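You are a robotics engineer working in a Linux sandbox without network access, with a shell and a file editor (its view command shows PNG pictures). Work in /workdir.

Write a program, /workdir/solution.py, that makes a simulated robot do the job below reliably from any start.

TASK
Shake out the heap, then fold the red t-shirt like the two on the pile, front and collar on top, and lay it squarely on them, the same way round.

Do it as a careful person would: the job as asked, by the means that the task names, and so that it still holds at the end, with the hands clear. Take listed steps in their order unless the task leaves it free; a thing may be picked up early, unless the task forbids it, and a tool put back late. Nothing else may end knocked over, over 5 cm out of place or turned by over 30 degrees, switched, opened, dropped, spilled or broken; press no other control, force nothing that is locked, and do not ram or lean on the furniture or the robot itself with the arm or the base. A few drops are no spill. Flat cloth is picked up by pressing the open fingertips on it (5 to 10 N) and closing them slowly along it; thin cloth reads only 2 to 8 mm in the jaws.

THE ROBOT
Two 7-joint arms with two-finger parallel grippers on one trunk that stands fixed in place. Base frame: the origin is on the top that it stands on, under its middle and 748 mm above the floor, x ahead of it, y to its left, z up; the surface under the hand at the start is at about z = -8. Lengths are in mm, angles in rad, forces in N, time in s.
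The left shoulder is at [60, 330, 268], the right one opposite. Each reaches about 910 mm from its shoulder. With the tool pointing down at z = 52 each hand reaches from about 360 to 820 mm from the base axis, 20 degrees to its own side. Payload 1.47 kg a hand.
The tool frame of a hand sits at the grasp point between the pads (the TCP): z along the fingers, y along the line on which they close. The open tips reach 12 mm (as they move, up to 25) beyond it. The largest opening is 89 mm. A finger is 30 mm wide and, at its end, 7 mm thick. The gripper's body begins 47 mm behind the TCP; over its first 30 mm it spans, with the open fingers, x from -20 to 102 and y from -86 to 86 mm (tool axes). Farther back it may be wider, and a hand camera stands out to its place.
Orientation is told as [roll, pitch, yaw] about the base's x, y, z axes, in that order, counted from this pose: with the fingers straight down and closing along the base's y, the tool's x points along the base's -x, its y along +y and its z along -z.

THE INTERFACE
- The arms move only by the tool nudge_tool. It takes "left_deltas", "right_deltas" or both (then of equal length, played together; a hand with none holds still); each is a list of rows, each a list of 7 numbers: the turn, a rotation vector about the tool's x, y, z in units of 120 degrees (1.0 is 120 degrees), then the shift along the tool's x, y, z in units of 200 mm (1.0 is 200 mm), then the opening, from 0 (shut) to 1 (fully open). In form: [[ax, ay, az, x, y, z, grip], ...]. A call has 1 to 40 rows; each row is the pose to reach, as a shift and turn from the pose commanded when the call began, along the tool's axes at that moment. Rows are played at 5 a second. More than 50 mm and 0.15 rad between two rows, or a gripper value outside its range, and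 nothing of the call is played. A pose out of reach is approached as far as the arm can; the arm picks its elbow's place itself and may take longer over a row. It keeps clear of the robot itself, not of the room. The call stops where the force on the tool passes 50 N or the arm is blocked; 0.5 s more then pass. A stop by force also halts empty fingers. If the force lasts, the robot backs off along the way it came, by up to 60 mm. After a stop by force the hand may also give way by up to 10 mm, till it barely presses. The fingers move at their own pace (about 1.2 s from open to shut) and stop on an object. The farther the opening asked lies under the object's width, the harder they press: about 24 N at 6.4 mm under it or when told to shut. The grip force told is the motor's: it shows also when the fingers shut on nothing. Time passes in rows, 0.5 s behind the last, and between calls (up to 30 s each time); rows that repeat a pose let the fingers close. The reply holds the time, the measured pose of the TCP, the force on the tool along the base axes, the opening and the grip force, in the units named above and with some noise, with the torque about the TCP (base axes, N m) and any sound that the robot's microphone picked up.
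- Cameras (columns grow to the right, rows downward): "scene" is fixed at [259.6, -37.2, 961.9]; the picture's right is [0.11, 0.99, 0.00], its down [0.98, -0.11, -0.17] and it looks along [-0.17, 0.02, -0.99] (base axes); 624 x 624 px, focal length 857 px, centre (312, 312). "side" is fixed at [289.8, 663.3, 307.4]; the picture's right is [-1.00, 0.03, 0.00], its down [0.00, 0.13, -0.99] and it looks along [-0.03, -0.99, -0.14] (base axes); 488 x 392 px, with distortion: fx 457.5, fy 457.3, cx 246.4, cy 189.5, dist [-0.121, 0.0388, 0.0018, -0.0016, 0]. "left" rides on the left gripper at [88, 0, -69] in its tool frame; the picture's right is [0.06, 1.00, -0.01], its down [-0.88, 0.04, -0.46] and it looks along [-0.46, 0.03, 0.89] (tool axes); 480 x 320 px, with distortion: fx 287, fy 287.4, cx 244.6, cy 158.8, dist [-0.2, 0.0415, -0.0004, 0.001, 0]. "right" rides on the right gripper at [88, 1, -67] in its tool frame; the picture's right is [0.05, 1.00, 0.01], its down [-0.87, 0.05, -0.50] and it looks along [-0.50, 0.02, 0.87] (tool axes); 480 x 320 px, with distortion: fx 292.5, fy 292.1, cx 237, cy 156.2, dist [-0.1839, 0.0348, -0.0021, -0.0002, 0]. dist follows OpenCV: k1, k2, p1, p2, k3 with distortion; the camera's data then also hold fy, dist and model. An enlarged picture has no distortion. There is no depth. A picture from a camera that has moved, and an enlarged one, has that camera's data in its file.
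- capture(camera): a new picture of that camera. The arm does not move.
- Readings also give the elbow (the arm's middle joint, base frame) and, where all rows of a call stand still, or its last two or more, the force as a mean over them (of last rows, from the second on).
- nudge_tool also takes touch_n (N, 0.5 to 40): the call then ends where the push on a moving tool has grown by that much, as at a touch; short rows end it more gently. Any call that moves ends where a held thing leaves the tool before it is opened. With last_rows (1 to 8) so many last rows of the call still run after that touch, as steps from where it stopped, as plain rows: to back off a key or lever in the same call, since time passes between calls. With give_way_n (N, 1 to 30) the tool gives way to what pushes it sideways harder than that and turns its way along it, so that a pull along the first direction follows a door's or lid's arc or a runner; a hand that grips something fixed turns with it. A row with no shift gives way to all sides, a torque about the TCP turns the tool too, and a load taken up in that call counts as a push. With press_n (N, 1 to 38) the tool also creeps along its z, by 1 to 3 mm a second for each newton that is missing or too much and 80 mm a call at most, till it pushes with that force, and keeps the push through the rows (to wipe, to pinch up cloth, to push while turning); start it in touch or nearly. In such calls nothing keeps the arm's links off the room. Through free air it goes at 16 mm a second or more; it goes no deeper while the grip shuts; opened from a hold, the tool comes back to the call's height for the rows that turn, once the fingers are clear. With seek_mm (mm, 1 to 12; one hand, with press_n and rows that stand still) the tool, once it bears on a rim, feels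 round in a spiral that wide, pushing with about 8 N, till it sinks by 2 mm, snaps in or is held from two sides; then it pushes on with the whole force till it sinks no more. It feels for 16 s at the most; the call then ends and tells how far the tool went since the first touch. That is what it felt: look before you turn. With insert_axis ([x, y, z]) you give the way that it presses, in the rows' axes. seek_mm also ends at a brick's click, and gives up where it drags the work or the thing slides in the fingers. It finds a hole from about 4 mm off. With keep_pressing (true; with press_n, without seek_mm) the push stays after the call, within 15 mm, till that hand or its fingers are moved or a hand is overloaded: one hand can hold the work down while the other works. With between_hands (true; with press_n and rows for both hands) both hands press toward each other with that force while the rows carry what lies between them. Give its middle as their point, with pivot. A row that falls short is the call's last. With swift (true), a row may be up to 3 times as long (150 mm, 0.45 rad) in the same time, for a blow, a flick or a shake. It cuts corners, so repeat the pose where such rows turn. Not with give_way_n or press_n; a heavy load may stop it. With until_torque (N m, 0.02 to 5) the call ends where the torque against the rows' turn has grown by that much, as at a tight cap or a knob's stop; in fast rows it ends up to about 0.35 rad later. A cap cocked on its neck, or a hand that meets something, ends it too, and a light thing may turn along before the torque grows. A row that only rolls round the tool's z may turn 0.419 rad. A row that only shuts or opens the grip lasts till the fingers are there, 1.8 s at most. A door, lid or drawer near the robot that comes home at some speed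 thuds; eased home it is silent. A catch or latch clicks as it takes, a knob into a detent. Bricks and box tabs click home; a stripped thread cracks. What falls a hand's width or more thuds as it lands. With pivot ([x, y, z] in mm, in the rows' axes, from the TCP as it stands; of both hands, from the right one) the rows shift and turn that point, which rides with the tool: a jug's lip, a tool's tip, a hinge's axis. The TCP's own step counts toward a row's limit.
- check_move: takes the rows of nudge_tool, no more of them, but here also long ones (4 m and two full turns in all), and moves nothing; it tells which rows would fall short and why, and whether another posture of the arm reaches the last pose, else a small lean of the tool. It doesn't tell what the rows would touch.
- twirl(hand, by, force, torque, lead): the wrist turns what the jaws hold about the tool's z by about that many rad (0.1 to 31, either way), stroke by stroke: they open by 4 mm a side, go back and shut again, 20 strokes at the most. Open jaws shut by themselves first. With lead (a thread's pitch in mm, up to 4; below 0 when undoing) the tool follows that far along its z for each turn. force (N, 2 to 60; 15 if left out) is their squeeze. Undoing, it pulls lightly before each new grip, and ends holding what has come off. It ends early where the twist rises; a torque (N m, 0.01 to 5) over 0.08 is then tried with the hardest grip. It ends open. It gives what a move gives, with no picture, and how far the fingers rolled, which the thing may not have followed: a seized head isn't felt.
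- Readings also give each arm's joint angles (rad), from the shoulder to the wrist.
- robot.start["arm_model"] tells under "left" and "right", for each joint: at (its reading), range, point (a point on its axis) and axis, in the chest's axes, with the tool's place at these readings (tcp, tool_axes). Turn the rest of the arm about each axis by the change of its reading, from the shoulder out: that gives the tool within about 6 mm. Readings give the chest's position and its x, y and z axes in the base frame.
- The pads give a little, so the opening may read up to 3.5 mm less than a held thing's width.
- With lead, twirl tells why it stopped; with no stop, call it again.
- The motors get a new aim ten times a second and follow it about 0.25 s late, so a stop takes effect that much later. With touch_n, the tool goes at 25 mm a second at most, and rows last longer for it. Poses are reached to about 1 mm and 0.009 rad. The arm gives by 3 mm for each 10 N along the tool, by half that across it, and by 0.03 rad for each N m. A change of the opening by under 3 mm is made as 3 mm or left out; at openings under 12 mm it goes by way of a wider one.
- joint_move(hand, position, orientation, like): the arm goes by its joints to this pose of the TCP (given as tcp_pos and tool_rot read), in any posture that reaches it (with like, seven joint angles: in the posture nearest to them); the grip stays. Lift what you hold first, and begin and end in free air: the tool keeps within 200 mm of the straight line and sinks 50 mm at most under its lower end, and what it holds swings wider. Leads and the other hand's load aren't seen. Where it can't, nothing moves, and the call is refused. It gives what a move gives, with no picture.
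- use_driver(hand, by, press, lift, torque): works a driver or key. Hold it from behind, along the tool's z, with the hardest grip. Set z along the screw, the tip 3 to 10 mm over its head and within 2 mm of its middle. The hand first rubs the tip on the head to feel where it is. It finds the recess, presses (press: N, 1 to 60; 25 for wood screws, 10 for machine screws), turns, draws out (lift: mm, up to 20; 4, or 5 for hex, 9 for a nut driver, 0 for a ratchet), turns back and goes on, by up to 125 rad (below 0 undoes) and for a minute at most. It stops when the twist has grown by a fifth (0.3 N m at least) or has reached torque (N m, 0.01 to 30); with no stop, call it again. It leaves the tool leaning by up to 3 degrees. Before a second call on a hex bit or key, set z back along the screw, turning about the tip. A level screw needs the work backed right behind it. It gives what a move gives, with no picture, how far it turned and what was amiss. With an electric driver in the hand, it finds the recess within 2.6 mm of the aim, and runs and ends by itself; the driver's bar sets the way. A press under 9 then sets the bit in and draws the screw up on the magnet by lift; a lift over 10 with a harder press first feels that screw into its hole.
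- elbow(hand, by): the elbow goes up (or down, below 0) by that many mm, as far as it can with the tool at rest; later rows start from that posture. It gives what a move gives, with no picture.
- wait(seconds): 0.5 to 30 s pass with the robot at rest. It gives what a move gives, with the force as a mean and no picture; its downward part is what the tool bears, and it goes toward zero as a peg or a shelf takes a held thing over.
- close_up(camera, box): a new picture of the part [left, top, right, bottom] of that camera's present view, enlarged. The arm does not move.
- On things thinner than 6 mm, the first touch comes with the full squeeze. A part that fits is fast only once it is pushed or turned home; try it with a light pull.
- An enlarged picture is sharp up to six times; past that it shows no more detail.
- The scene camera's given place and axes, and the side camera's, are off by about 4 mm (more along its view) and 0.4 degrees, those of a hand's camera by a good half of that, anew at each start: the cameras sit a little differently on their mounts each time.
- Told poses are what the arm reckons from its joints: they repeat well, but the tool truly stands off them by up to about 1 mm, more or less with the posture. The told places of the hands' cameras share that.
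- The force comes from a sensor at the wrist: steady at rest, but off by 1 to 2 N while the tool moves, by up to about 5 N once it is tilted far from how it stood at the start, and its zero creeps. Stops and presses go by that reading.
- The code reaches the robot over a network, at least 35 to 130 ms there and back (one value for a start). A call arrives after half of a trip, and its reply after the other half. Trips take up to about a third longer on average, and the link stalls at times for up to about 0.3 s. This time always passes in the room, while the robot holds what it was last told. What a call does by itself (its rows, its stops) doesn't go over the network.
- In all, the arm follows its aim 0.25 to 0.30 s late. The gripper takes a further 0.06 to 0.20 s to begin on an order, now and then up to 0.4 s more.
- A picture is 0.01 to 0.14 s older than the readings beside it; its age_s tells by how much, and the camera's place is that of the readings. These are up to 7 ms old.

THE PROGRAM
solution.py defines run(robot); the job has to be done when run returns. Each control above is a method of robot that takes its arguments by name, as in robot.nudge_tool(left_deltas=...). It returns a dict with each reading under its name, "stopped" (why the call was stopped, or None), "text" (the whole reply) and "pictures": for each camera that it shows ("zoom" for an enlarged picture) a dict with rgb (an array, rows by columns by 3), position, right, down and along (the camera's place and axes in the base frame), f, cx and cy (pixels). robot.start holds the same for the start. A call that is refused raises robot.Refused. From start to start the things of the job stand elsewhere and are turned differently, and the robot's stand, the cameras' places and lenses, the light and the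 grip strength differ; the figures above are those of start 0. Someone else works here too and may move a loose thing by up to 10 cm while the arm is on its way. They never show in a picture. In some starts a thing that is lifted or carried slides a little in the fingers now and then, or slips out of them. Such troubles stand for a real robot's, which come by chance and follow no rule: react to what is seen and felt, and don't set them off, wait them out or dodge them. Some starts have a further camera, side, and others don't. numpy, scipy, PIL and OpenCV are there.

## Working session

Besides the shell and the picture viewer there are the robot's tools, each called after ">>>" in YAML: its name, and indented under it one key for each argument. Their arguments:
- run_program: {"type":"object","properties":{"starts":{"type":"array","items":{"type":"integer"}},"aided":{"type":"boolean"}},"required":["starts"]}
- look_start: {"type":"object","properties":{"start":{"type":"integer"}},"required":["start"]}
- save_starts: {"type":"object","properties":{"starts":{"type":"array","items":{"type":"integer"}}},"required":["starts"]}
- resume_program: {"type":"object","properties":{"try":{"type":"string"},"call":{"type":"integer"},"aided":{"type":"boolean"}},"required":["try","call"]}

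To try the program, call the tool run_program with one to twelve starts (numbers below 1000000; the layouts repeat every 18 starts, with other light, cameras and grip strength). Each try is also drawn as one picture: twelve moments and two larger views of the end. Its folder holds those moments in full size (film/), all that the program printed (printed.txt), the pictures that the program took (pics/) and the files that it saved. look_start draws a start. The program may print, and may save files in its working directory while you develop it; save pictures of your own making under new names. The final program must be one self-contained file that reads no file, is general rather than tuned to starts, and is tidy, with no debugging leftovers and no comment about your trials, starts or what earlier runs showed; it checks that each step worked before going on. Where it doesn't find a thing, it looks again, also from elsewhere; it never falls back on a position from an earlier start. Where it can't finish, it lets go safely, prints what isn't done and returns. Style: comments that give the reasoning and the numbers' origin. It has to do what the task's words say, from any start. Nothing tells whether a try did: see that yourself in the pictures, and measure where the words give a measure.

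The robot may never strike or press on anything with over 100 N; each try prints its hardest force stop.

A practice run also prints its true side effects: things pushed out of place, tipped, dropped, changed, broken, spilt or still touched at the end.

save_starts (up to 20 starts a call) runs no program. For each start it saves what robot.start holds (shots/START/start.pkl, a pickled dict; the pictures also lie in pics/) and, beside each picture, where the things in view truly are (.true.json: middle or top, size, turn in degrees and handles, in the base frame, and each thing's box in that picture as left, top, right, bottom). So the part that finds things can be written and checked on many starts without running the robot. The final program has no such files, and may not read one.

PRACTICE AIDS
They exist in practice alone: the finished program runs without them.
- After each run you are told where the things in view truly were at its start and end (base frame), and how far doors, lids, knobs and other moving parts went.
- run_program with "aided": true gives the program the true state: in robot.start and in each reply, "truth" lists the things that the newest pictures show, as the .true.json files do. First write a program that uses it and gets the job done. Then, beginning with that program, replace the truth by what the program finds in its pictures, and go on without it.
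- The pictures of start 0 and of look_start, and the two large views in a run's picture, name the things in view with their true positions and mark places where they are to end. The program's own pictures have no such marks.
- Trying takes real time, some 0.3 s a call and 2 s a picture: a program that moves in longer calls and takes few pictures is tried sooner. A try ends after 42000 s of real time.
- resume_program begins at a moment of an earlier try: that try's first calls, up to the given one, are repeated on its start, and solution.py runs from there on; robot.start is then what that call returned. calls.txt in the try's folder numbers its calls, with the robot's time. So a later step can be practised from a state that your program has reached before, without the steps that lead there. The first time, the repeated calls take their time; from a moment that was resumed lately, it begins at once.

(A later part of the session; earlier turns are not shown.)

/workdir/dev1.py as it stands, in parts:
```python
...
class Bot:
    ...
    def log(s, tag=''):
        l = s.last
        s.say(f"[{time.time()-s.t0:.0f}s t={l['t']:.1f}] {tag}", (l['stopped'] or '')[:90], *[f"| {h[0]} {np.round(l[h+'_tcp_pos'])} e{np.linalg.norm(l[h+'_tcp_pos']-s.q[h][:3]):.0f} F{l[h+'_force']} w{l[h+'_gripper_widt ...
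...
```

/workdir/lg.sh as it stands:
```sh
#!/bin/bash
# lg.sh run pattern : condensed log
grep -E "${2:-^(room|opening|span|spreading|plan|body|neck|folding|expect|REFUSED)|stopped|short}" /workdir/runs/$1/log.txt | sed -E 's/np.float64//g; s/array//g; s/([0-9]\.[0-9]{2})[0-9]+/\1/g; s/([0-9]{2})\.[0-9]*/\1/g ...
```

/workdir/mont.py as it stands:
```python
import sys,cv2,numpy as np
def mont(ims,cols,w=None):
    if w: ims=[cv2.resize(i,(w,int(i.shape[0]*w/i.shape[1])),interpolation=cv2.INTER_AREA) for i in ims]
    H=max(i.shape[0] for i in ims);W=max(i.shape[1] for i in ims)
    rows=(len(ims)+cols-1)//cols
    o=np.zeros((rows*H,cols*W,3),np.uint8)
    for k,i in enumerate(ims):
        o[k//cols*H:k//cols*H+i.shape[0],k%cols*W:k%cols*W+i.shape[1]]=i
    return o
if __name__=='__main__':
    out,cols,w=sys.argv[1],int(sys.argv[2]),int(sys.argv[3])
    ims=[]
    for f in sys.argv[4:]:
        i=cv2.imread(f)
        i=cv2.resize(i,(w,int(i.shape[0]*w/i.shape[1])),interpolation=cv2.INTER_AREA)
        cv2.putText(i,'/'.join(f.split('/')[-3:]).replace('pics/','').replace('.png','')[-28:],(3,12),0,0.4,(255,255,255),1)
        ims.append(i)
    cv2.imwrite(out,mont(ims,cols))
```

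>>> run_program:
  starts: [666,667,671,673,675,676,677,678,679,680,681,695]

```text
start 666: the program ran to its end; ended at 374 s after 174 calls; force stops 0; side effects: none; picture: runs/038_start666/film.png
truly, at the start (base frame, mm): red t-shirt middle [292.0, -71.0, 24.0], its own corners (two of the hem, then the upper outer ends) [[213.0, -69.0, -6.0], [286.0, -67.0, -6.0], [333.0, -174.0, -7.0], [244.0, 10.0, -7.0]], the middle of its top edge [374.0, -101.0, -3.0], 21% lying open; red banana plug middle [386.0, -384.0, -2.0], turned -71.0 degrees; red banana plug middle [291.0, -321.0, -2.0], turned -57.0 degrees; folded yellow t-shirt middle [295.0, 369.0, 22.0]; red patch lead middle [261.0, -406.0, -5.0]; blue banana plug middle [309.0, -474.0, -2.0], turned -50.0 degrees; folded blue t-shirt middle [293.0, 377.0, 2.0]
truly, at the end (base frame, mm): red t-shirt middle [287.0, 362.0, 35.0], its own corners (two of the hem, then the upper outer ends) [[288.0, 485.0, 42.0], [356.0, 433.0, 38.0], [310.0, 353.0, 29.0], [252.0, 384.0, 30.0]], the middle of its top edge [342.0, 450.0, 32.0], 26% lying open; door bolt middle [540.0, 702.0, 472.0], slid to 0.0 (shut 0.0, open 40.0); folded yellow t-shirt middle [294.0, 366.0, 16.0]; folded blue t-shirt middle [293.0, 376.0, 0.0]; red patch lead middle [261.0, -406.0, -5.0]; red banana plug middle [386.0, -384.0, -2.0], turned -71.0 degrees; red banana plug middle [291.0, -321.0, -2.0], turned -57.0 degrees
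truly, parts that move: door bolt slides from 0 (shut) to 40 (open) mm: 0 at the start, 0 to 0 on the way, 0 at the end
edges [ 9.  3.  5. -1.] size 178 [-0.  4.] collar -22.0 turn 4.0 over 3 rough 5.2 True
The red shirt lies folded on the pile.

start 667: the program ran to its end; ended at 337 s after 183 calls; force stops 0; side effects: none; picture: runs/038_start667/film.png
truly, at the start (base frame, mm): red t-shirt middle [157.0, 69.0, 32.0], its own corners (two of the hem, then the upper outer ends) [[237.0, 67.0, 1.0], [164.0, 65.0, 1.0], [116.0, 171.0, 1.0], [206.0, -13.0, 1.0]], the middle of its top edge [76.0, 98.0, 5.0], 21% lying open; folded yellow t-shirt middle [368.0, -347.0, 30.0]; folded blue t-shirt middle [363.0, -354.0, 10.0]; red patch lead middle [259.0, 418.0, 3.0]; red banana plug middle [192.0, 395.0, 6.0], turned 136.0 degrees; blue patch lead middle [331.0, 503.0, 2.0]
truly, at the end (base frame, mm): red t-shirt middle [380.0, -346.0, 40.0], its own corners (two of the hem, then the upper outer ends) [[275.0, -373.0, 44.0], [289.0, -293.0, 35.0], [345.0, -281.0, 49.0], [369.0, -366.0, 39.0]], the middle of its top edge [280.0, -379.0, 49.0], 25% lying open; folded yellow t-shirt middle [371.0, -347.0, 23.0]; blue banana plug middle [238.0, 518.0, 6.0], turned 88.0 degrees; blue banana plug middle [229.0, 478.0, 6.0], turned 87.0 degrees; folded blue t-shirt middle [363.0, -354.0, 7.0]; red patch lead middle [259.0, 418.0, 3.0]; blue patch lead middle [331.0, 503.0, 2.0]; red banana plug middle [192.0, 395.0, 6.0], turned 136.0 degrees; red banana plug middle [150.0, 412.0, 6.0], turned 101.0 degrees
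Trying again: the shirt slipped out of the fingers.
edges [ 4. -1.  2. -1.] size 176 [-3.  3.] collar 12.0 turn 4.0 over 3 rough 5.9 True
The red shirt lies folded on the pile.

start 671: the program ran to its end; ended at 327 s after 174 calls; force stops 0; side effects: none; picture: runs/038_start671/film.png
truly, at the start (base frame, mm): red t-shirt middle [367.0, 34.0, 31.0], its own corners (two of the hem, then the upper outer ends) [[289.0, 52.0, 1.0], [361.0, 39.0, 1.0], [385.0, -75.0, 0.0], [336.0, 123.0, 0.0]], the middle of its top edge [440.0, -13.0, 5.0], 21% lying open; red banana plug middle [352.0, -314.0, 5.0], turned -99.0 degrees; folded yellow t-shirt middle [419.0, 327.0, 29.0]; red patch lead middle [234.0, -328.0, 2.0]; folded blue t-shirt middle [428.0, 329.0, 9.0]; red banana plug middle [302.0, -393.0, 5.0], turned -100.0 degrees
truly, at the end (base frame, mm): red t-shirt middle [411.0, 331.0, 41.0], its own corners (two of the hem, then the upper outer ends) [[508.0, 295.0, 45.0], [477.0, 270.0, 35.0], [381.0, 282.0, 38.0], [413.0, 325.0, 41.0]], the middle of its top edge [498.0, 274.0, 48.0], 25% lying open; folded yellow t-shirt middle [419.0, 328.0, 23.0]; folded blue t-shirt middle [427.0, 329.0, 7.0]; blue patch lead middle [228.0, -497.0, 2.0]; blue banana plug middle [330.0, -478.0, 5.0], turned -96.0 degrees; red banana plug middle [302.0, -393.0, 5.0], turned -100.0 degrees; red patch lead middle [234.0, -328.0, 2.0]
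edges [-4. -1.  1. -1.] size 174 [-0. -5.] collar -21.0 turn 0.0 over 5 rough 5.7 True
The red shirt lies folded on the pile.

start 673: the program ran to its end; ended at 648 s after 264 calls; force stops 0; side effects: none; picture: runs/038_start673/film.png
truly, at the start (base frame, mm): red t-shirt middle [328.0, -42.0, 29.0], its own corners (two of the hem, then the upper outer ends) [[251.0, -61.0, -1.0], [321.0, -40.0, -1.0], [394.0, -131.0, -2.0], [260.0, 24.0, -2.0]], the middle of its top edge [415.0, -50.0, 2.0], 20% lying open; folded yellow t-shirt middle [294.0, 311.0, 27.0]; folded blue t-shirt middle [299.0, 318.0, 7.0]; red banana plug middle [389.0, -391.0, 3.0], turned -101.0 degrees; red patch lead middle [277.0, -391.0, 0.0]; red banana plug middle [356.0, -409.0, 3.0], turned -77.0 degrees
truly, at the end (base frame, mm): red t-shirt middle [283.0, 315.0, 38.0], its own corners (two of the hem, then the upper outer ends) [[368.0, 364.0, 37.0], [382.0, 303.0, 39.0], [314.0, 310.0, 39.0], [313.0, 377.0, 37.0]], the middle of its top edge [387.0, 313.0, 37.0], 25% lying open; folded yellow t-shirt middle [290.0, 312.0, 20.0]; folded blue t-shirt middle [298.0, 318.0, 5.0]; blue patch lead middle [316.0, -512.0, 0.0]; red patch lead middle [277.0, -391.0, 0.0]; red banana plug middle [356.0, -409.0, 3.0], turned -77.0 degrees; blue banana plug middle [405.0, -465.0, 3.0], turned -75.0 degrees; blue banana plug middle [413.0, -526.0, 3.0], turned -112.0 degrees; red banana plug middle [389.0, -391.0, 3.0], turned -101.0 degrees
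edges [-0.  4. -1.  1.] size 171 [-0.  5.] collar 16.0 turn -1.0 over 5 rough 8.5 True
The red shirt lies folded on the pile.

start 675: the program ran to its end; ended at 412 s after 211 calls; force stops 0; side effects: none; picture: runs/038_start675/film.png
truly, at the start (base frame, mm): red t-shirt middle [286.0, 184.0, 29.0], its own corners (two of the hem, then the upper outer ends) [[365.0, 176.0, -1.0], [292.0, 180.0, -1.0], [253.0, 290.0, -2.0], [328.0, 100.0, -2.0]], the middle of its top edge [207.0, 220.0, 3.0], 21% lying open; red patch lead middle [288.0, 514.0, 0.0]; red banana plug middle [235.0, 588.0, 3.0], turned 56.0 degrees; folded yellow t-shirt middle [177.0, -125.0, 27.0]; blue patch lead middle [329.0, 673.0, 0.0]; blue banana plug middle [247.0, 658.0, 3.0], turned 81.0 degrees; red banana plug middle [167.0, 520.0, 3.0], turned 80.0 degrees; folded blue t-shirt middle [170.0, -120.0, 7.0]
truly, at the end (base frame, mm): red t-shirt middle [174.0, -144.0, 41.0], its own corners (two of the hem, then the upper outer ends) [[87.0, -51.0, 41.0], [215.0, -47.0, 38.0], [237.0, -96.0, 39.0], [155.0, -127.0, 31.0]], the middle of its top edge [173.0, -30.0, 43.0], 27% lying open; folded yellow t-shirt middle [178.0, -125.0, 22.0]; folded blue t-shirt middle [170.0, -120.0, 6.0]; red patch lead middle [288.0, 514.0, 0.0]; red banana plug middle [167.0, 520.0, 3.0], turned 80.0 degrees; red banana plug middle [235.0, 588.0, 3.0], turned 56.0 degrees; blue banana plug middle [247.0, 658.0, 3.0], turned 81.0 degrees; blue patch lead middle [329.0, 673.0, 0.0]
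edges [ 4. 11.  6. -0.] size 180 [ 7. 11.] collar -16.0 turn -3.0 over 5 rough 6.3 True
The red shirt lies folded on the pile.

start 676: the program ran to its end; ended at 552 s after 246 calls; force stops 0; side effects: none; picture: runs/038_start676/film.png
truly, at the start (base frame, mm): red t-shirt middle [178.0, -176.0, 28.0], its own corners (two of the hem, then the upper outer ends) [[102.0, -198.0, -3.0], [171.0, -174.0, -3.0], [248.0, -261.0, -3.0], [107.0, -113.0, -3.0]], the middle of its top edge [265.0, -179.0, 1.0], 20% lying open; blue banana plug middle [271.0, -560.0, 2.0], turned -40.0 degrees; blue banana plug middle [216.0, -597.0, 2.0], turned -20.0 degrees; wiring chart middle [560.0, -751.0, 129.0], turned -83.0 degrees; red banana plug middle [194.0, -545.0, 2.0], turned -102.0 degrees; red banana plug middle [262.0, -413.0, 2.0], turned -72.0 degrees; blue patch lead middle [183.0, -646.0, -1.0]; folded yellow t-shirt middle [156.0, 158.0, 26.0]; red patch lead middle [140.0, -463.0, -1.0]; folded blue t-shirt middle [161.0, 165.0, 6.0]
truly, at the end (base frame, mm): red t-shirt middle [151.0, 155.0, 40.0], its own corners (two of the hem, then the upper outer ends) [[233.0, 200.0, 34.0], [251.0, 110.0, 32.0], [197.0, 86.0, 41.0], [142.0, 226.0, 40.0]], the middle of its top edge [271.0, 146.0, 39.0], 27% lying open; folded yellow t-shirt middle [161.0, 152.0, 20.0]; folded blue t-shirt middle [166.0, 170.0, 4.0]; red banana plug middle [194.0, -545.0, 2.0], turned -102.0 degrees; blue banana plug middle [271.0, -560.0, 2.0], turned -40.0 degrees; red banana plug middle [262.0, -413.0, 2.0], turned -72.0 degrees; blue banana plug middle [216.0, -597.0, 2.0], turned -20.0 degrees; red patch lead middle [140.0, -463.0, -1.0];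 blue patch lead middle [183.0, -646.0, -1.0]
edges [10.  9.  3.  4.] size 176 [ 5. 17.] collar -16.0 turn 1.0 over 6 rough 9.0 True
The red shirt lies folded on the pile.

start 677: the program ran to its end; ended at 396 s after 193 calls; force stops 0; side effects: none; picture: runs/038_start677/film.png
truly, at the start (base frame, mm): red t-shirt middle [363.0, -182.0, 27.0], its own corners (two of the hem, then the upper outer ends) [[285.0, -192.0, -3.0], [357.0, -179.0, -3.0], [419.0, -278.0, -3.0], [304.0, -109.0, -3.0]], the middle of its top edge [449.0, -200.0, 1.0], 20% lying open; folded yellow t-shirt middle [269.0, 92.0, 25.0]; folded blue t-shirt middle [275.0, 98.0, 5.0]; red banana plug middle [322.0, -450.0, 1.0], turned -88.0 degrees; red banana plug middle [318.0, -507.0, 1.0], turned -82.0 degrees; blue banana plug middle [359.0, -558.0, 1.0], turned -80.0 degrees; red patch lead middle [222.0, -485.0, -2.0]; blue banana plug middle [341.0, -622.0, 1.0], turned -87.0 degrees; blue patch lead middle [252.0, -593.0, -2.0]
truly, at the end (base frame, mm): red t-shirt middle [253.0, 109.0, 38.0], its own corners (two of the hem, then the upper outer ends) [[355.0, 137.0, 37.0], [339.0, 71.0, 33.0], [310.0, 39.0, 39.0], [276.0, 161.0, 33.0]], the middle of its top edge [368.0, 111.0, 37.0], 24% lying open; folded yellow t-shirt middle [271.0, 98.0, 19.0]; folded blue t-shirt middle [277.0, 102.0, 3.0]; red patch lead middle [222.0, -485.0, -2.0]; red banana plug middle [318.0, -507.0, 1.0], turned -82.0 degrees; red banana plug middle [322.0, -450.0, 1.0], turned -88.0 degrees; blue patch lead middle [252.0, -593.0, -2.0]; blue banana plug middle [359.0, -558.0, 1.0], turned -80.0 degrees
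truly, parts that move: door bolt slides from 0 (shut) to 40 (open) mm: 0 at the start, 0 to 0 on the way, 0 at the end
edges [  2.   3.  11. -12.] size 167 [-9. 13.] collar 14.0 turn -5.0 over 10 rough 5.4 True
The red shirt lies folded on the pile.

start 678: the program ran to its end; ended at 323 s after 168 calls; force stops 0; side effects: none; picture: runs/038_start678/film.png
truly, at the start (base frame, mm): red t-shirt middle [386.0, -13.0, 25.0], its own corners (two of the hem, then the upper outer ends) [[308.0, -27.0, -6.0], [379.0, -10.0, -6.0], [447.0, -105.0, -6.0], [323.0, 57.0, -6.0]], the middle of its top edge [472.0, -26.0, -2.0], 21% lying open; folded yellow t-shirt middle [376.0, 313.0, 23.0]; folded blue t-shirt middle [376.0, 321.0, 3.0]; red banana plug middle [460.0, -278.0, -1.0], turned -84.0 degrees; red patch lead middle [369.0, -322.0, -4.0]; red banana plug middle [471.0, -330.0, -1.0], turned -75.0 degrees
truly, at the end (base frame, mm): red t-shirt middle [368.0, 310.0, 34.0], its own corners (two of the hem, then the upper outer ends) [[413.0, 420.0, 36.0], [466.0, 349.0, 37.0], [426.0, 292.0, 34.0], [356.0, 335.0, 34.0]], the middle of its top edge [452.0, 371.0, 35.0], 26% lying open; folded yellow t-shirt middle [375.0, 312.0, 16.0]; folded blue t-shirt middle [376.0, 321.0, 1.0]; blue patch lead middle [371.0, -445.0, -4.0]
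truly, parts that move: door bolt slides from 0 (shut) to 40 (open) mm: 0 at the start, 0 to 0 on the way, 0 at the end
edges [ 1. -2.  8. -5.] size 174 [4. 2.] collar -24.0 turn 2.0 over 4 rough 5.9 True
The red shirt lies folded on the pile.

start 679: the program ran to its end; ended at 548 s after 233 calls; force stops 0; side effects: none; picture: runs/038_start679/film.png
truly, at the start (base frame, mm): red t-shirt middle [290.0, 210.0, 27.0], its own corners (two of the hem, then the upper outer ends) [[212.0, 197.0, -3.0], [283.0, 213.0, -3.0], [350.0, 118.0, -3.0], [227.0, 280.0, -3.0]], the middle of its top edge [376.0, 197.0, 1.0], 21% lying open; red banana plug middle [280.0, -93.0, 1.0], turned -89.0 degrees; red banana plug middle [269.0, -115.0, 1.0], turned -98.0 degrees; blue banana plug middle [329.0, -169.0, 1.0], turned -75.0 degrees; folded yellow t-shirt middle [148.0, 537.0, 25.0]; folded blue t-shirt middle [155.0, 542.0, 5.0]; red patch lead middle [179.0, -100.0, 0.0]; blue banana plug middle [336.0, -245.0, 1.0], turned -119.0 degrees; blue patch lead middle [239.0, -216.0, -2.0]
truly, at the end (base frame, mm): red t-shirt middle [136.0, 531.0, 39.0], its own corners (two of the hem, then the upper outer ends) [[234.0, 547.0, 41.0], [233.0, 488.0, 38.0], [153.0, 479.0, 38.0], [146.0, 559.0, 35.0]], the middle of its top edge [241.0, 518.0, 38.0], 24% lying open; folded yellow t-shirt middle [141.0, 530.0, 19.0]; folded blue t-shirt middle [147.0, 535.0, 3.0]
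edges [ 5. -1. -8.  2.] size 170 [-7.  6.] collar 15.0 turn -4.0 over 6 rough 6.6 True
The red shirt lies folded on the pile.

start 680: the program ran to its end; ended at 379 s after 192 calls; force stops 0; side effects: none; picture: runs/038_start680/film.png
truly, at the start (base frame, mm): red t-shirt middle [337.0, 6.0, 22.0], its own corners (two of the hem, then the upper outer ends) [[259.0, -6.0, -8.0], [330.0, 9.0, -8.0], [395.0, -89.0, -8.0], [276.0, 78.0, -8.0]], the middle of its top edge [423.0, -10.0, -4.0], 21% lying open; folded yellow t-shirt middle [317.0, 232.0, 20.0]; folded blue t-shirt middle [317.0, 240.0, 0.0]; red banana plug middle [322.0, -315.0, -4.0], turned -82.0 degrees; red banana plug middle [304.0, -403.0, -4.0], turned -90.0 degrees; red patch lead middle [215.0, -359.0, -7.0]; blue banana plug middle [284.0, -491.0, -4.0], turned -97.0 degrees
truly, at the end (base frame, mm): red t-shirt middle [294.0, 223.0, 32.0], its own corners (two of the hem, then the upper outer ends) [[341.0, 322.0, 30.0], [390.0, 267.0, 30.0], [357.0, 199.0, 28.0], [272.0, 272.0, 34.0]], the middle of its top edge [378.0, 298.0, 31.0], 25% lying open; folded yellow t-shirt middle [319.0, 233.0, 14.0]; blue banana plug middle [284.0, -491.0, -4.0], turned -97.0 degrees; folded blue t-shirt middle [319.0, 241.0, -2.0]; blue banana plug middle [277.0, -549.0, -4.0], turned -97.0 degrees; blue patch lead middle [182.0, -509.0, -7.0]; red banana plug middle [304.0, -403.0, -4.0], turned -90.0 degrees; red patch lead middle [215.0, -359.0, -7.0]
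edges [ -5.  14.   7. -10.] size 172 [-4.  6.] collar -2.0 turn 1.0 over 4 rough 6.7 True
The red shirt lies folded on the pile.

start 681: the program ran to its end; ended at 381 s after 183 calls; force stops 0; side effects: none; picture: runs/038_start681/film.png
truly, at the start (base frame, mm): red t-shirt middle [275.0, -99.0, 30.0], its own corners (two of the hem, then the upper outer ends) [[196.0, -91.0, -1.0], [269.0, -94.0, -1.0], [309.0, -204.0, -1.0], [232.0, -14.0, -1.0]], the middle of its top edge [354.0, -133.0, 3.0], 21% lying open; red banana plug middle [302.0, -404.0, 3.0], turned -59.0 degrees; red banana plug middle [291.0, -511.0, 4.0], turned -73.0 degrees; blue banana plug middle [293.0, -533.0, 3.0], turned -83.0 degrees; red patch lead middle [203.0, -473.0, 0.0]; folded yellow t-shirt middle [341.0, 303.0, 28.0]; blue banana plug middle [265.0, -626.0, 4.0], turned -98.0 degrees; folded blue t-shirt middle [346.0, 309.0, 8.0]; blue patch lead middle [182.0, -571.0, 0.0]; wiring chart middle [574.0, -722.0, 130.0], turned -88.0 degrees
truly, at the end (base frame, mm): red t-shirt middle [319.0, 305.0, 40.0], its own corners (two of the hem, then the upper outer ends) [[419.0, 341.0, 39.0], [407.0, 285.0, 36.0], [332.0, 270.0, 41.0], [328.0, 359.0, 42.0]], the middle of its top edge [437.0, 308.0, 39.0], 25% lying open; folded yellow t-shirt middle [342.0, 304.0, 21.0]; red banana plug middle [291.0, -511.0, 4.0], turned -73.0 degrees; folded blue t-shirt middle [348.0, 310.0, 5.0]; blue banana plug middle [293.0, -533.0, 3.0], turned -83.0 degrees; red patch lead middle [203.0, -473.0, 0.0]; blue patch lead middle [182.0, -571.0, 0.0]; red banana plug middle [302.0, -404.0, 3.0], turned -59.0 degrees; blue banana plug middle [265.0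, -626.0, 4.0], turned -98.0 degrees
edges [-1.  9. -1. -3.] size 172 [-4.  8.] collar -13.0 turn -0.0 over 5 rough 5.8 True
The red shirt lies folded on the pile.

start 695: the program ran to its end; ended at 376 s after 184 calls; force stops 0; side effects: none; picture: runs/038_start695/film.png
truly, at the start (base frame, mm): red t-shirt middle [363.0, -182.0, 27.0], its own corners (two of the hem, then the upper outer ends) [[285.0, -192.0, -3.0], [357.0, -179.0, -3.0], [419.0, -278.0, -3.0], [304.0, -109.0, -3.0]], the middle of its top edge [448.0, -200.0, 1.0], 20% lying open; blue banana plug middle [358.0, -558.0, 1.0], turned -80.0 degrees; red banana plug middle [318.0, -507.0, 1.0], turned -82.0 degrees; red banana plug middle [322.0, -450.0, 1.0], turned -88.0 degrees; blue banana plug middle [340.0, -622.0, 1.0], turned -87.0 degrees; blue patch lead middle [251.0, -594.0, -2.0]; red patch lead middle [222.0, -485.0, -2.0]; folded yellow t-shirt middle [269.0, 92.0, 25.0]; folded blue t-shirt middle [275.0, 98.0, 5.0]; wiring chart middle [594.0, -816.0, 128.0], turned -92.0 degrees
truly, at the end (base frame, mm): red t-shirt middle [264.0, 105.0, 37.0], its own corners (two of the hem, then the upper outer ends) [[373.0, 175.0, 43.0], [351.0, 67.0, 36.0], [301.0, 55.0, 40.0], [288.0, 152.0, 37.0]], the middle of its top edge [370.0, 91.0, 36.0], 24% lying open; folded yellow t-shirt middle [268.0, 102.0, 19.0]; folded blue t-shirt middle [275.0, 107.0, 3.0]; red patch lead middle [222.0, -485.0, -2.0]; red banana plug middle [318.0, -507.0, 1.0], turned -82.0 degrees; red banana plug middle [322.0, -450.0, 1.0], turned -88.0 degrees; blue patch lead middle [251.0, -594.0, -2.0]; blue banana plug middle [358.0, -558.0, 1.0], turned -80.0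 degrees; blue banana plug middle [340.0, -622.0, 1.0], turned -87.0 degrees
edges [ 3. -2.  1. -4.] size 166 [-3. -3.] collar -16.0 turn -2.0 over 4 rough 7.8 True
The red shirt lies folded on the pile.
```

```bash
cd /workdir && export OMP_NUM_THREADS=1 && cp -r src tmp/src_038 && timeout 200 python3 fin.py '038_*' 300 4 final
```

```text
(no output)
```

View /workdir/tmp/a.png

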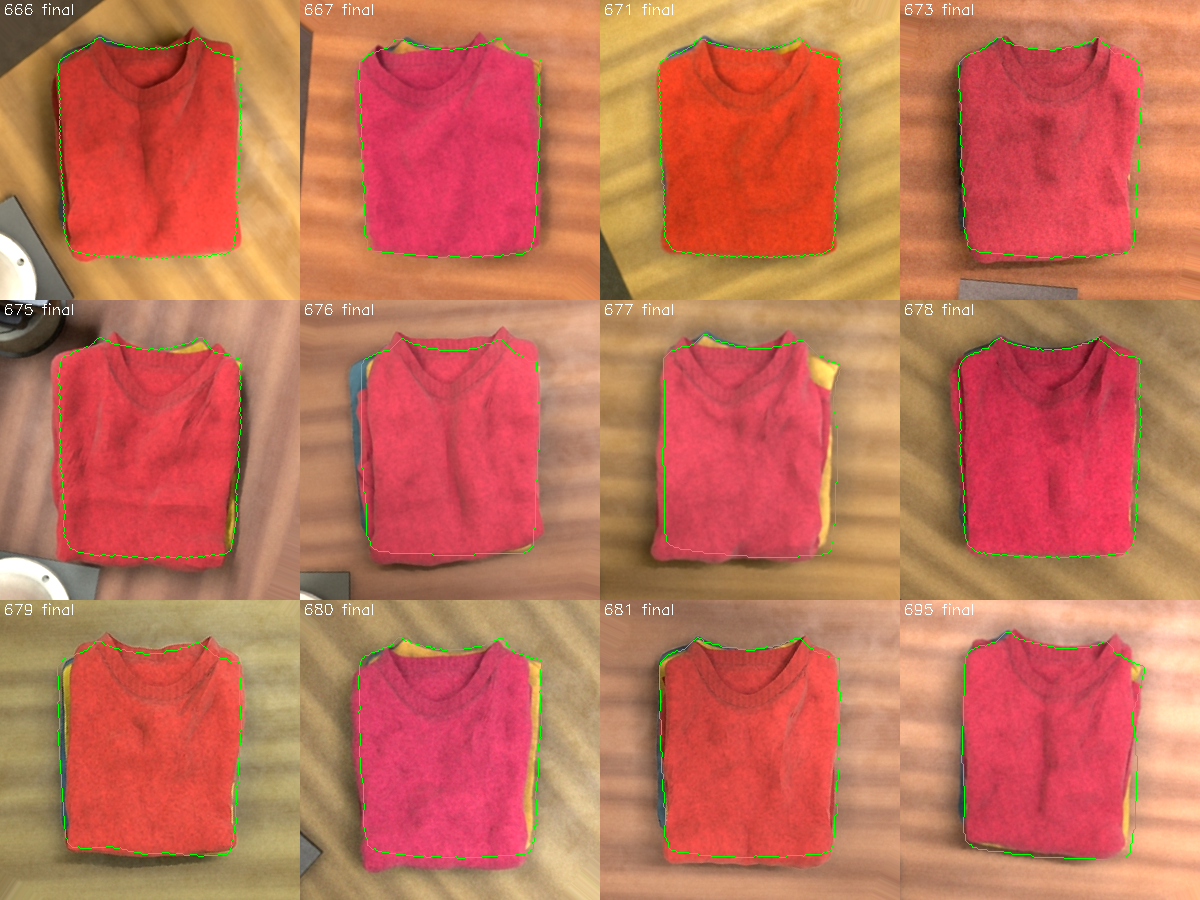

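```bash
cd /workdir && ls runs/038_start681/film runs/038_start680/film | head -40; for d in runs/038_*; do ls $d/film | grep -c side | tr '\n' ' '; done; cat hv.py | head -30
```

```text
runs/038_start680/film:
00_0s.png
01_19s.png
02_46s.png
03_73s.png
04_90s.png
05_131s.png
06_154s.png
07_182s.png
08_216s.png
09_279s.png
10_334s.png
11_379s.png

runs/038_start681/film:
00_0s.png
01_23s.png
02_56s.png
03_70s.png
04_92s.png
05_144s.png
06_175s.png
07_210s.png
08_249s.png
09_287s.png
10_338s.png
11_381s.png
0 0 0 0 0 0 0 0 0 0 0 0 # hv.py RUNGLOBS w cols: half-down views, collar up, with the pile's outline
import sys,pickle,glob,cv2,numpy as np
from parts import *; from mont import mont
w=int(sys.argv[2]); ims=[]
for d in sorted(sum((glob.glob(f'runs/{g}') for g in sys.argv[1].split(',')),[])):
    P=pickle.load(open(d+'/pics.pkl','rb')); t=[l for l in open(d+'/log.txt') if l.startswith('room')][0].replace('[',' ').replace(']',' ').split(); top=float(t[9])
    for p in P:
        if p['who'].startswith('enlarge<pile'): pp=p
        if p['tag'].startswith('half'):
            ray=pp['along']+(240-pp['cx'])/pp['f']*pp['right']+(160-pp['cy'])/pp['f']*pp['down']; mid=(pp['position']+ray*(top-pp['position'][2])/ray[2])[:2]; pile=find_pile(pp,top-8,mid)
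            g=Grid(pile.outline.middle+30*pile.up,150,300/(w-1),-pile.up); im=g.view(p,top+14)[0]; im=np.ascontiguousarray(np.clip(im*1.3,0,255).astype(np.uint8)[:,:,::-1])
            cv2.polylines(im,[(((pile.outline.edge-g.origin)@g.axes.T/g.cell)[:,::-1]).round().astype(np.int32)],True,(0,255,0),1)
            cv2.putText(im,d.split('start')[1]+' '+p['tag'],(3,14),0,.5,(255,255,255),1); ims.append(im)
cv2.imwrite('tmp/a.png',mont(ims,int(sys.argv[3])))
```

```bash
cd /workdir && cat devlog.py; python3 - <<'E'
import pickle,glob,cv2
for d in sorted(glob.glob('runs/03[78]_*')):
    P=pickle.load(open(d+'/pics.pkl','rb')); print(d[-3:],[p['tag'] for p in P if 'side' in p['tag'].split('_')[-1]],cv2.imread(d+'/film.png').shape, end=';')
E
```

```text
import time, pickle, sys
KEYS = [[317.5, 43.1, 369.3], [318.6, 35.2, 369.7], [530.5, 82.3, 351.5], [318.6, 32.6, 369.6], [388.0, 49.8, 293.1], [378.1, 100.6, 350.2], [383.2, 79.9, 311.7], [387.5, 56.4, 282.2], [383.7, 73.4, 337.6], [446.0, 124.6, 270.8], [317.5, 43.7, 369.5], [376.6, 109.9, 342.5]]
def variant(robot): return int(np.argmin(np.linalg.norm(np.array(KEYS) - robot.start['left_tcp_pos'], axis=1)))
class Logged:
    def __init__(s, robot):
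        s.r = robot; s.start = robot.start; s.Refused = robot.Refused; s.t0 = time.time(); s.f = open('log.txt', 'w'); s.pics = []; s.tag = ''
        s.truth = {t['name']: t for t in robot.start.get('truth', [])}
        np.set_printoptions(precision=2, suppress=True, linewidth=200)
    def say(s, *a): print(*a, file=s.f, flush=True)
    def __getattr__(s, name):
        def call(**kw):
            f = sys._getframe(1); who = []
            while f and f.f_code.co_name != 'run': who.append(f.f_code.co_name); f = f.f_back
            who = '<'.join(w for w in who if w not in ('play', 'move', '<genexpr>', '<lambda>'))[:40]
            try: l = getattr(s.r, name)(**kw)
            except s.Refused as e:
                s.say('REFUSED', name, who, e); raise
            s.truth.update({t['name']: t for t in l.get('truth', [])})
            if name == 'check_move': s.say('   check', who, l['text'][:260])
            elif l.get('pictures'):
                p = dict(next(iter(l['pictures'].values()))); p['tag'] = s.tag + '_' + kw['camera'] + ('Z' if name == 'close_up' else ''); p['truth'] = dict(s.truth); p['who'] = who
                t = s.truth.get('red t-shirt', {})
                s.say('   pic', len(s.pics), p['tag'], who, {k: t[k] for k in ('own_corners', 'neck', 'lies_open', 'top_z') if k in t})
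                s.pics.append(p); pickle.dump(s.pics, open('pics.pkl', 'wb'))
            else:
                hs = [h for h in HANDS if h + '_deltas' in kw or kw.get('hand') == h]
                s.say(f"[{time.time()-s.t0:.0f}s t={l['t']:.1f}] {who}", (l['stopped'] or '')[:100], *[f"| {h[0]} {np.round(l[h+'_tcp_pos']).astype(int)} F{l[h+'_force']} w{l[h+'_gripper_width']} el{np.round(l[h+'_elbow']).astype(int)} j7 {l[h+'_joint angles'][6]:.1f}" for h in hs], *[x[:200] for x in l['text'].split('\n') if 'short' in x])
            return l
        return call
632 [] (1000, 1280, 3);633 [] (1000, 1280, 3);634 [] (1000, 1280, 3);636 [] (1000, 1280, 3);638 [] (1000, 1280, 3);639 [] (1000, 1280, 3);640 [] (1000, 1280, 3);641 [] (1000, 1280, 3);643 [] (1000, 1280, 3);646 [] (1000, 1280, 3);647 [] (1000, 1280, 3);658 [] (1000, 1280, 3);666 [] (1000, 1280, 3);667 [] (1000, 1280, 3);671 [] (1000, 1280, 3);673 [] (1000, 1280, 3);675 [] (1000, 1280, 3);676 [] (1000, 1280, 3);677 [] (1000, 1280, 3);678 [] (1000, 1280, 3);679 [] (1000, 1280, 3);680 [] (1000, 1280, 3);681 [] (1000, 1280, 3);695 [] (1000, 1280, 3);
```

```bash
cd /workdir && python3 - <<'E'
import cv2,numpy as np
ims=[cv2.imread(f'runs/038_start{n}/film.png')[-440:] for n in (681,680)]
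cv2.imwrite('tmp/a.png',np.vstack(ims))
E
```

```text
(no output)
```

View /workdir/tmp/a.png

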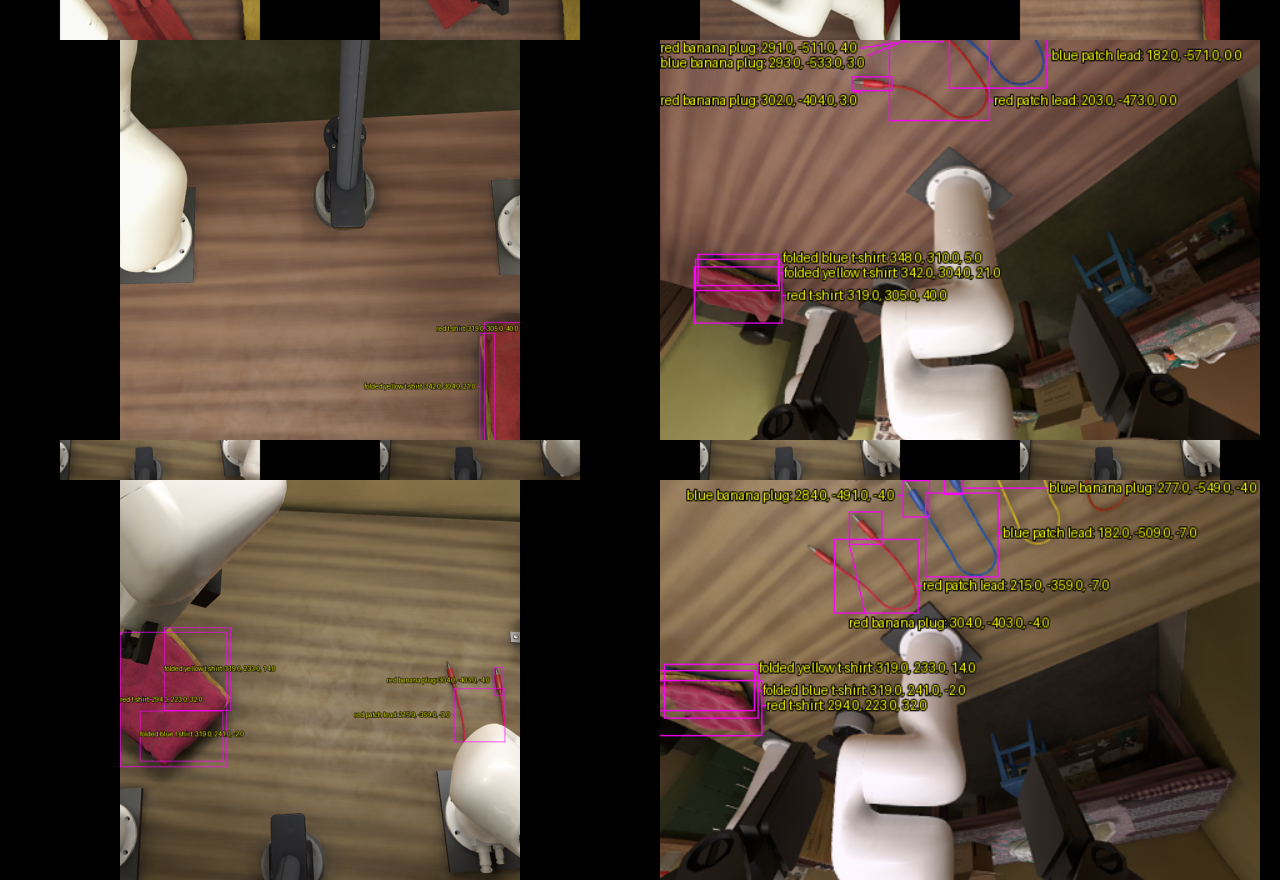

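```bash
cd /workdir && python3 - <<'E'
import pickle,glob
k=0
for d in sorted(glob.glob('runs/020_*')):
    P=pickle.load(open(d+'/pics.pkl','rb')); p=P[-1]
    if not p['tag'].startswith('final'): continue
    T=p['truth']
    if k==0:
        for n in ('red t-shirt','folded yellow t-shirt','folded blue t-shirt'): print(T.get(n))
        print(P[6]['truth']['folded yellow t-shirt'])
    k+=1
    print(d[-3:],[(T[n].get('middle'),T[n].get('size'),T[n].get('top_z')) for n in ('red t-shirt','folded yellow t-shirt')])
E
```

```text
{'name': 'red t-shirt', 'centre': [294.0, 361.0, 35.0], 'corners': [[176.0, 315.0, 39.0], [321.0, 242.0, 42.0], [432.0, 409.0, 30.0], [270.0, 491.0, 40.0]], 'top_z': 59.0, 'own_corners': [[266.0, 473.0, 35.0], [349.0, 423.0, 33.0], [355.0, 371.0, 33.0], [291.0, 392.0, 33.0]], 'lies_open': 0.28, 'neck': [370.0, 453.0, 34.0]}
{'name': 'folded yellow t-shirt', 'centre': [295.0, 368.0, 17.0], 'corners': [[178.0, 305.0, 13.0], [297.0, 233.0, 19.0], [422.0, 397.0, 11.0], [262.0, 493.0, 12.0]], 'top_z': 33.0}
{'name': 'folded blue t-shirt', 'centre': [293.0, 377.0, 0.0], 'corners': [[173.0, 319.0, 4.0], [289.0, 242.0, 2.0], [420.0, 399.0, 8.0], [265.0, 502.0, 10.0]], 'top_z': 12.0}
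{'name': 'folded yellow t-shirt', 'centre': [295.0, 369.0, 22.0], 'corners': [[178.0, 306.0, 23.0], [298.0, 234.0, 23.0], [421.0, 397.0, 28.0], [262.0, 492.0, 30.0]], 'top_z': 33.0}
324 [(None, None, 59.0), (None, None, 33.0)]
325 [(None, None, 68.0), (None, None, 41.0)]
326 [(None, None, 55.0), (None, None, 33.0)]
330 [(None, None, 61.0), (None, None, 37.0)]
331 [(None, None, 64.0), (None, None, 39.0)]
335 [(None, None, 63.0), (None, None, 36.0)]
336 [(None, None, 70.0), (None, None, 35.0)]
338 [(None, None, 52.0), (None, None, 32.0)]
341 [(None, None, 64.0), (None, None, 34.0)]
```

```bash
cd /workdir && python3 - <<'E'
import glob,re,numpy as np
R=[]
for d in sorted(glob.glob('runs/03[378]_*')):
    L=[l for l in open(d+'/printed.txt') if l.startswith('edges')]
    if not L: continue
    v=[float(x) for x in re.findall(r'-?\d+\.?\d*',L[-1])]; R.append(v)
R=np.array(R); np.set_printoptions(precision=1,suppress=True,linewidth=200)
print(len(R)); print(R.mean(0)); print(R.std(0)); print(R.min(0)); print(R.max(0))
E
for n in 673 676 667; do echo == $n; ./lg.sh 038_start$n '^(tips|body|goal|spreading|folding|carry|slid|packet|collar|square|tuck)|left the' 190; done
```

```text
== 673
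body None False False
tips [[ 387,-110],[262,13]]
body [437,-16],[-0.97,-0.23],317,268,4.98,-40,[272,266,268,266,268,267,266,265,262,262,261,254,290] False False
goal 88 [606,-78],[-0.98,0.17],0
body [603,-81],[-0.98,0.2 ],321,436,2.92,26,[-99,392,403,408,414,419,431,422,431,408,401,387,368] True True
goal 115 [360 ,169],[-0.,-1.],0
body [351 ,168],[ 0.01,-1. ],313,437,2.89,-5.0,[356,380,403,419,431,430,418,424,418,409,397,383,365] True True
goal 90 [606,-78],[-0.98,0.17],0
body [612,-52],[-1. ,-0.03],290,425,8.62,-39,[367,382,398,434,418,415,410,405,401,394,385,117,-99] False False
tips [[ 305,-170],[292,111]]
body [ 514,-107],[-0.99,0.15],321,339,3.88,-13,[365,376,360,340,336,329,329,325,325,325,327,327,324] False False
goal 85 [550,89],[-0.87,-0.5 ],0
body [549,87 ],[-0.88,-0.48],320,440,2.90,-5.0,[-99,396,407,419,432,433,428,434,416,406,394,384,373] True False
folding cost 80 0
tuck 382 -1 95 90
tuck 382 -1 95 90
carry 36
collar error -6
== 676
body None False False
tips [[ 242,-238],[ 109,-119]]
body [ 485,-204],[-1. ,0.07],321,283,6.12,41,[316,294,288,281,282,281,283,281,280,278,274,270,295] False False
goal 627 [352,64 ],[ 0.17,-0.98],80
spreading False 477 [360 ,47],[-0.,-1.]
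body [368,50],[ 0.02,-1. ],322,431,4.93,-17,[356,377,388,398,415,418,419,431,417,404,392,378,359] True False
folding cost 337 55
tuck 308 -1 103 83
tuck 152 -1 88 84
carry 49
collar error -15
collar error -2
square [0. 1.] 11 60
== 667
body None False False
tips [[208,1.55],[119,155]]
body [263,-55],[1.,0.],318,276,5.37,-12,[285,275,273,272,271,272,273,276,276,275,273,275,283] False False
goal 67 [141,10 ],[1.,0.],0
body [143,15],[1. ,0.01],323,437,3.56,17,[340,388,400,409,418,435,426,423,437,417,402,386,362] True False
folding cost 40 0
tuck 194 1 91 86
tuck 194 1 91 86
carry 14
collar error 6Traceback (most recent call last):
  File "<stdin>", line 7, in <module>
ValueError: setting an array element with a sequence. The requested array has an inhomogeneous shape after 1 dimensions. The detected shape was (34,) + inhomogeneous part.
```

```bash
cd /workdir && python3 - <<'E'
import glob,re,numpy as np
R=[]
for d in sorted(glob.glob('runs/03[78]_*')):
    L=[l for l in open(d+'/printed.txt') if l.startswith('edges')]
    if not L: continue
    v=[float(x) for x in re.findall(r'-?\d+\.?\d*',L[-1])]; R.append(v)
R=np.array(R); np.set_printoptions(precision=1,suppress=True,linewidth=200)
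print(len(R)); print(R.mean(0)); print(R.std(0)); print(R.min(0)); print(R.max(0))
for d in sorted(glob.glob('runs/03[01378]_*')):
    try: print(d[-3:],*[round(100*float(l.split()[1])) for l in open(d+'/log.txt') if l.startswith('neckline')],end=' | ')
    except Exception: pass
import pickle,cv2
from mont import mont
P=pickle.load(open('runs/038_start673/pics.pkl','rb'))
cv2.imwrite('tmp/a.png',mont([cv2.resize(p['rgb'][:,:,::-1],(360,240)) for p in P if p['who'].startswith('enlarge<face')],4))
E
```

```text
23
[  3.5   3.3   3.5  -2.  173.5   0.2   6.    0.    0.6   5.3   7.2]
[ 4.9  6.5  4.5  4.6  4.1  5.7  6.4 17.5  2.4  2.1  1.7]
[ -8.   -8.   -8.  -12.  166.   -9.   -5.  -25.   -5.    3.    4.5]
[ 13.   18.   11.    9.  181.   13.   17.   45.    4.   11.   10.1]
486 29 59 | 487 23 84 | 488 32 83 78 25 64 | 492 19 89 | 495 32 78 96 40 | 496 34 | 497 28 55 | 499 26 56 | 514 25 25 | 515 28 90 | 517 25 52 | 532 31 85 | 510 27 57 | 513 28 52 | 528 38 57 | 531 21 67 | 533 26 76 | 535 29 52 | 550 40 24 45 | 551 33 72 | 568 29 39 | 569 32 60 | 586 22 63 | 604 | 612 26 55 | 613 27 53 | 614 21 58 | 616 28 27 27 74 | 617 32 46 | 619 27 49 | 620 23 72 | 624 33 76 | 626 39 36 84 | 627 24 88 | 628 27 20 20 21 20 23 22 22 21 21 | 629 28 59 | 632 28 57 | 633 27 60 | 634 32 52 | 636 20 46 | 638 26 62 | 639 23 30 74 | 640 29 62 | 641 | 643 28 82 | 646 26 57 | 647 22 57 | 658 40 63 | 666 30 56 | 667 23 91 | 671 25 64 | 673 54 64 30 62 | 675 22 51 | 676 34 61 | 677 25 54 | 678 28 51 | 679 22 83 | 680 29 75 | 681 26 56 | 695 21 47 | 
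```

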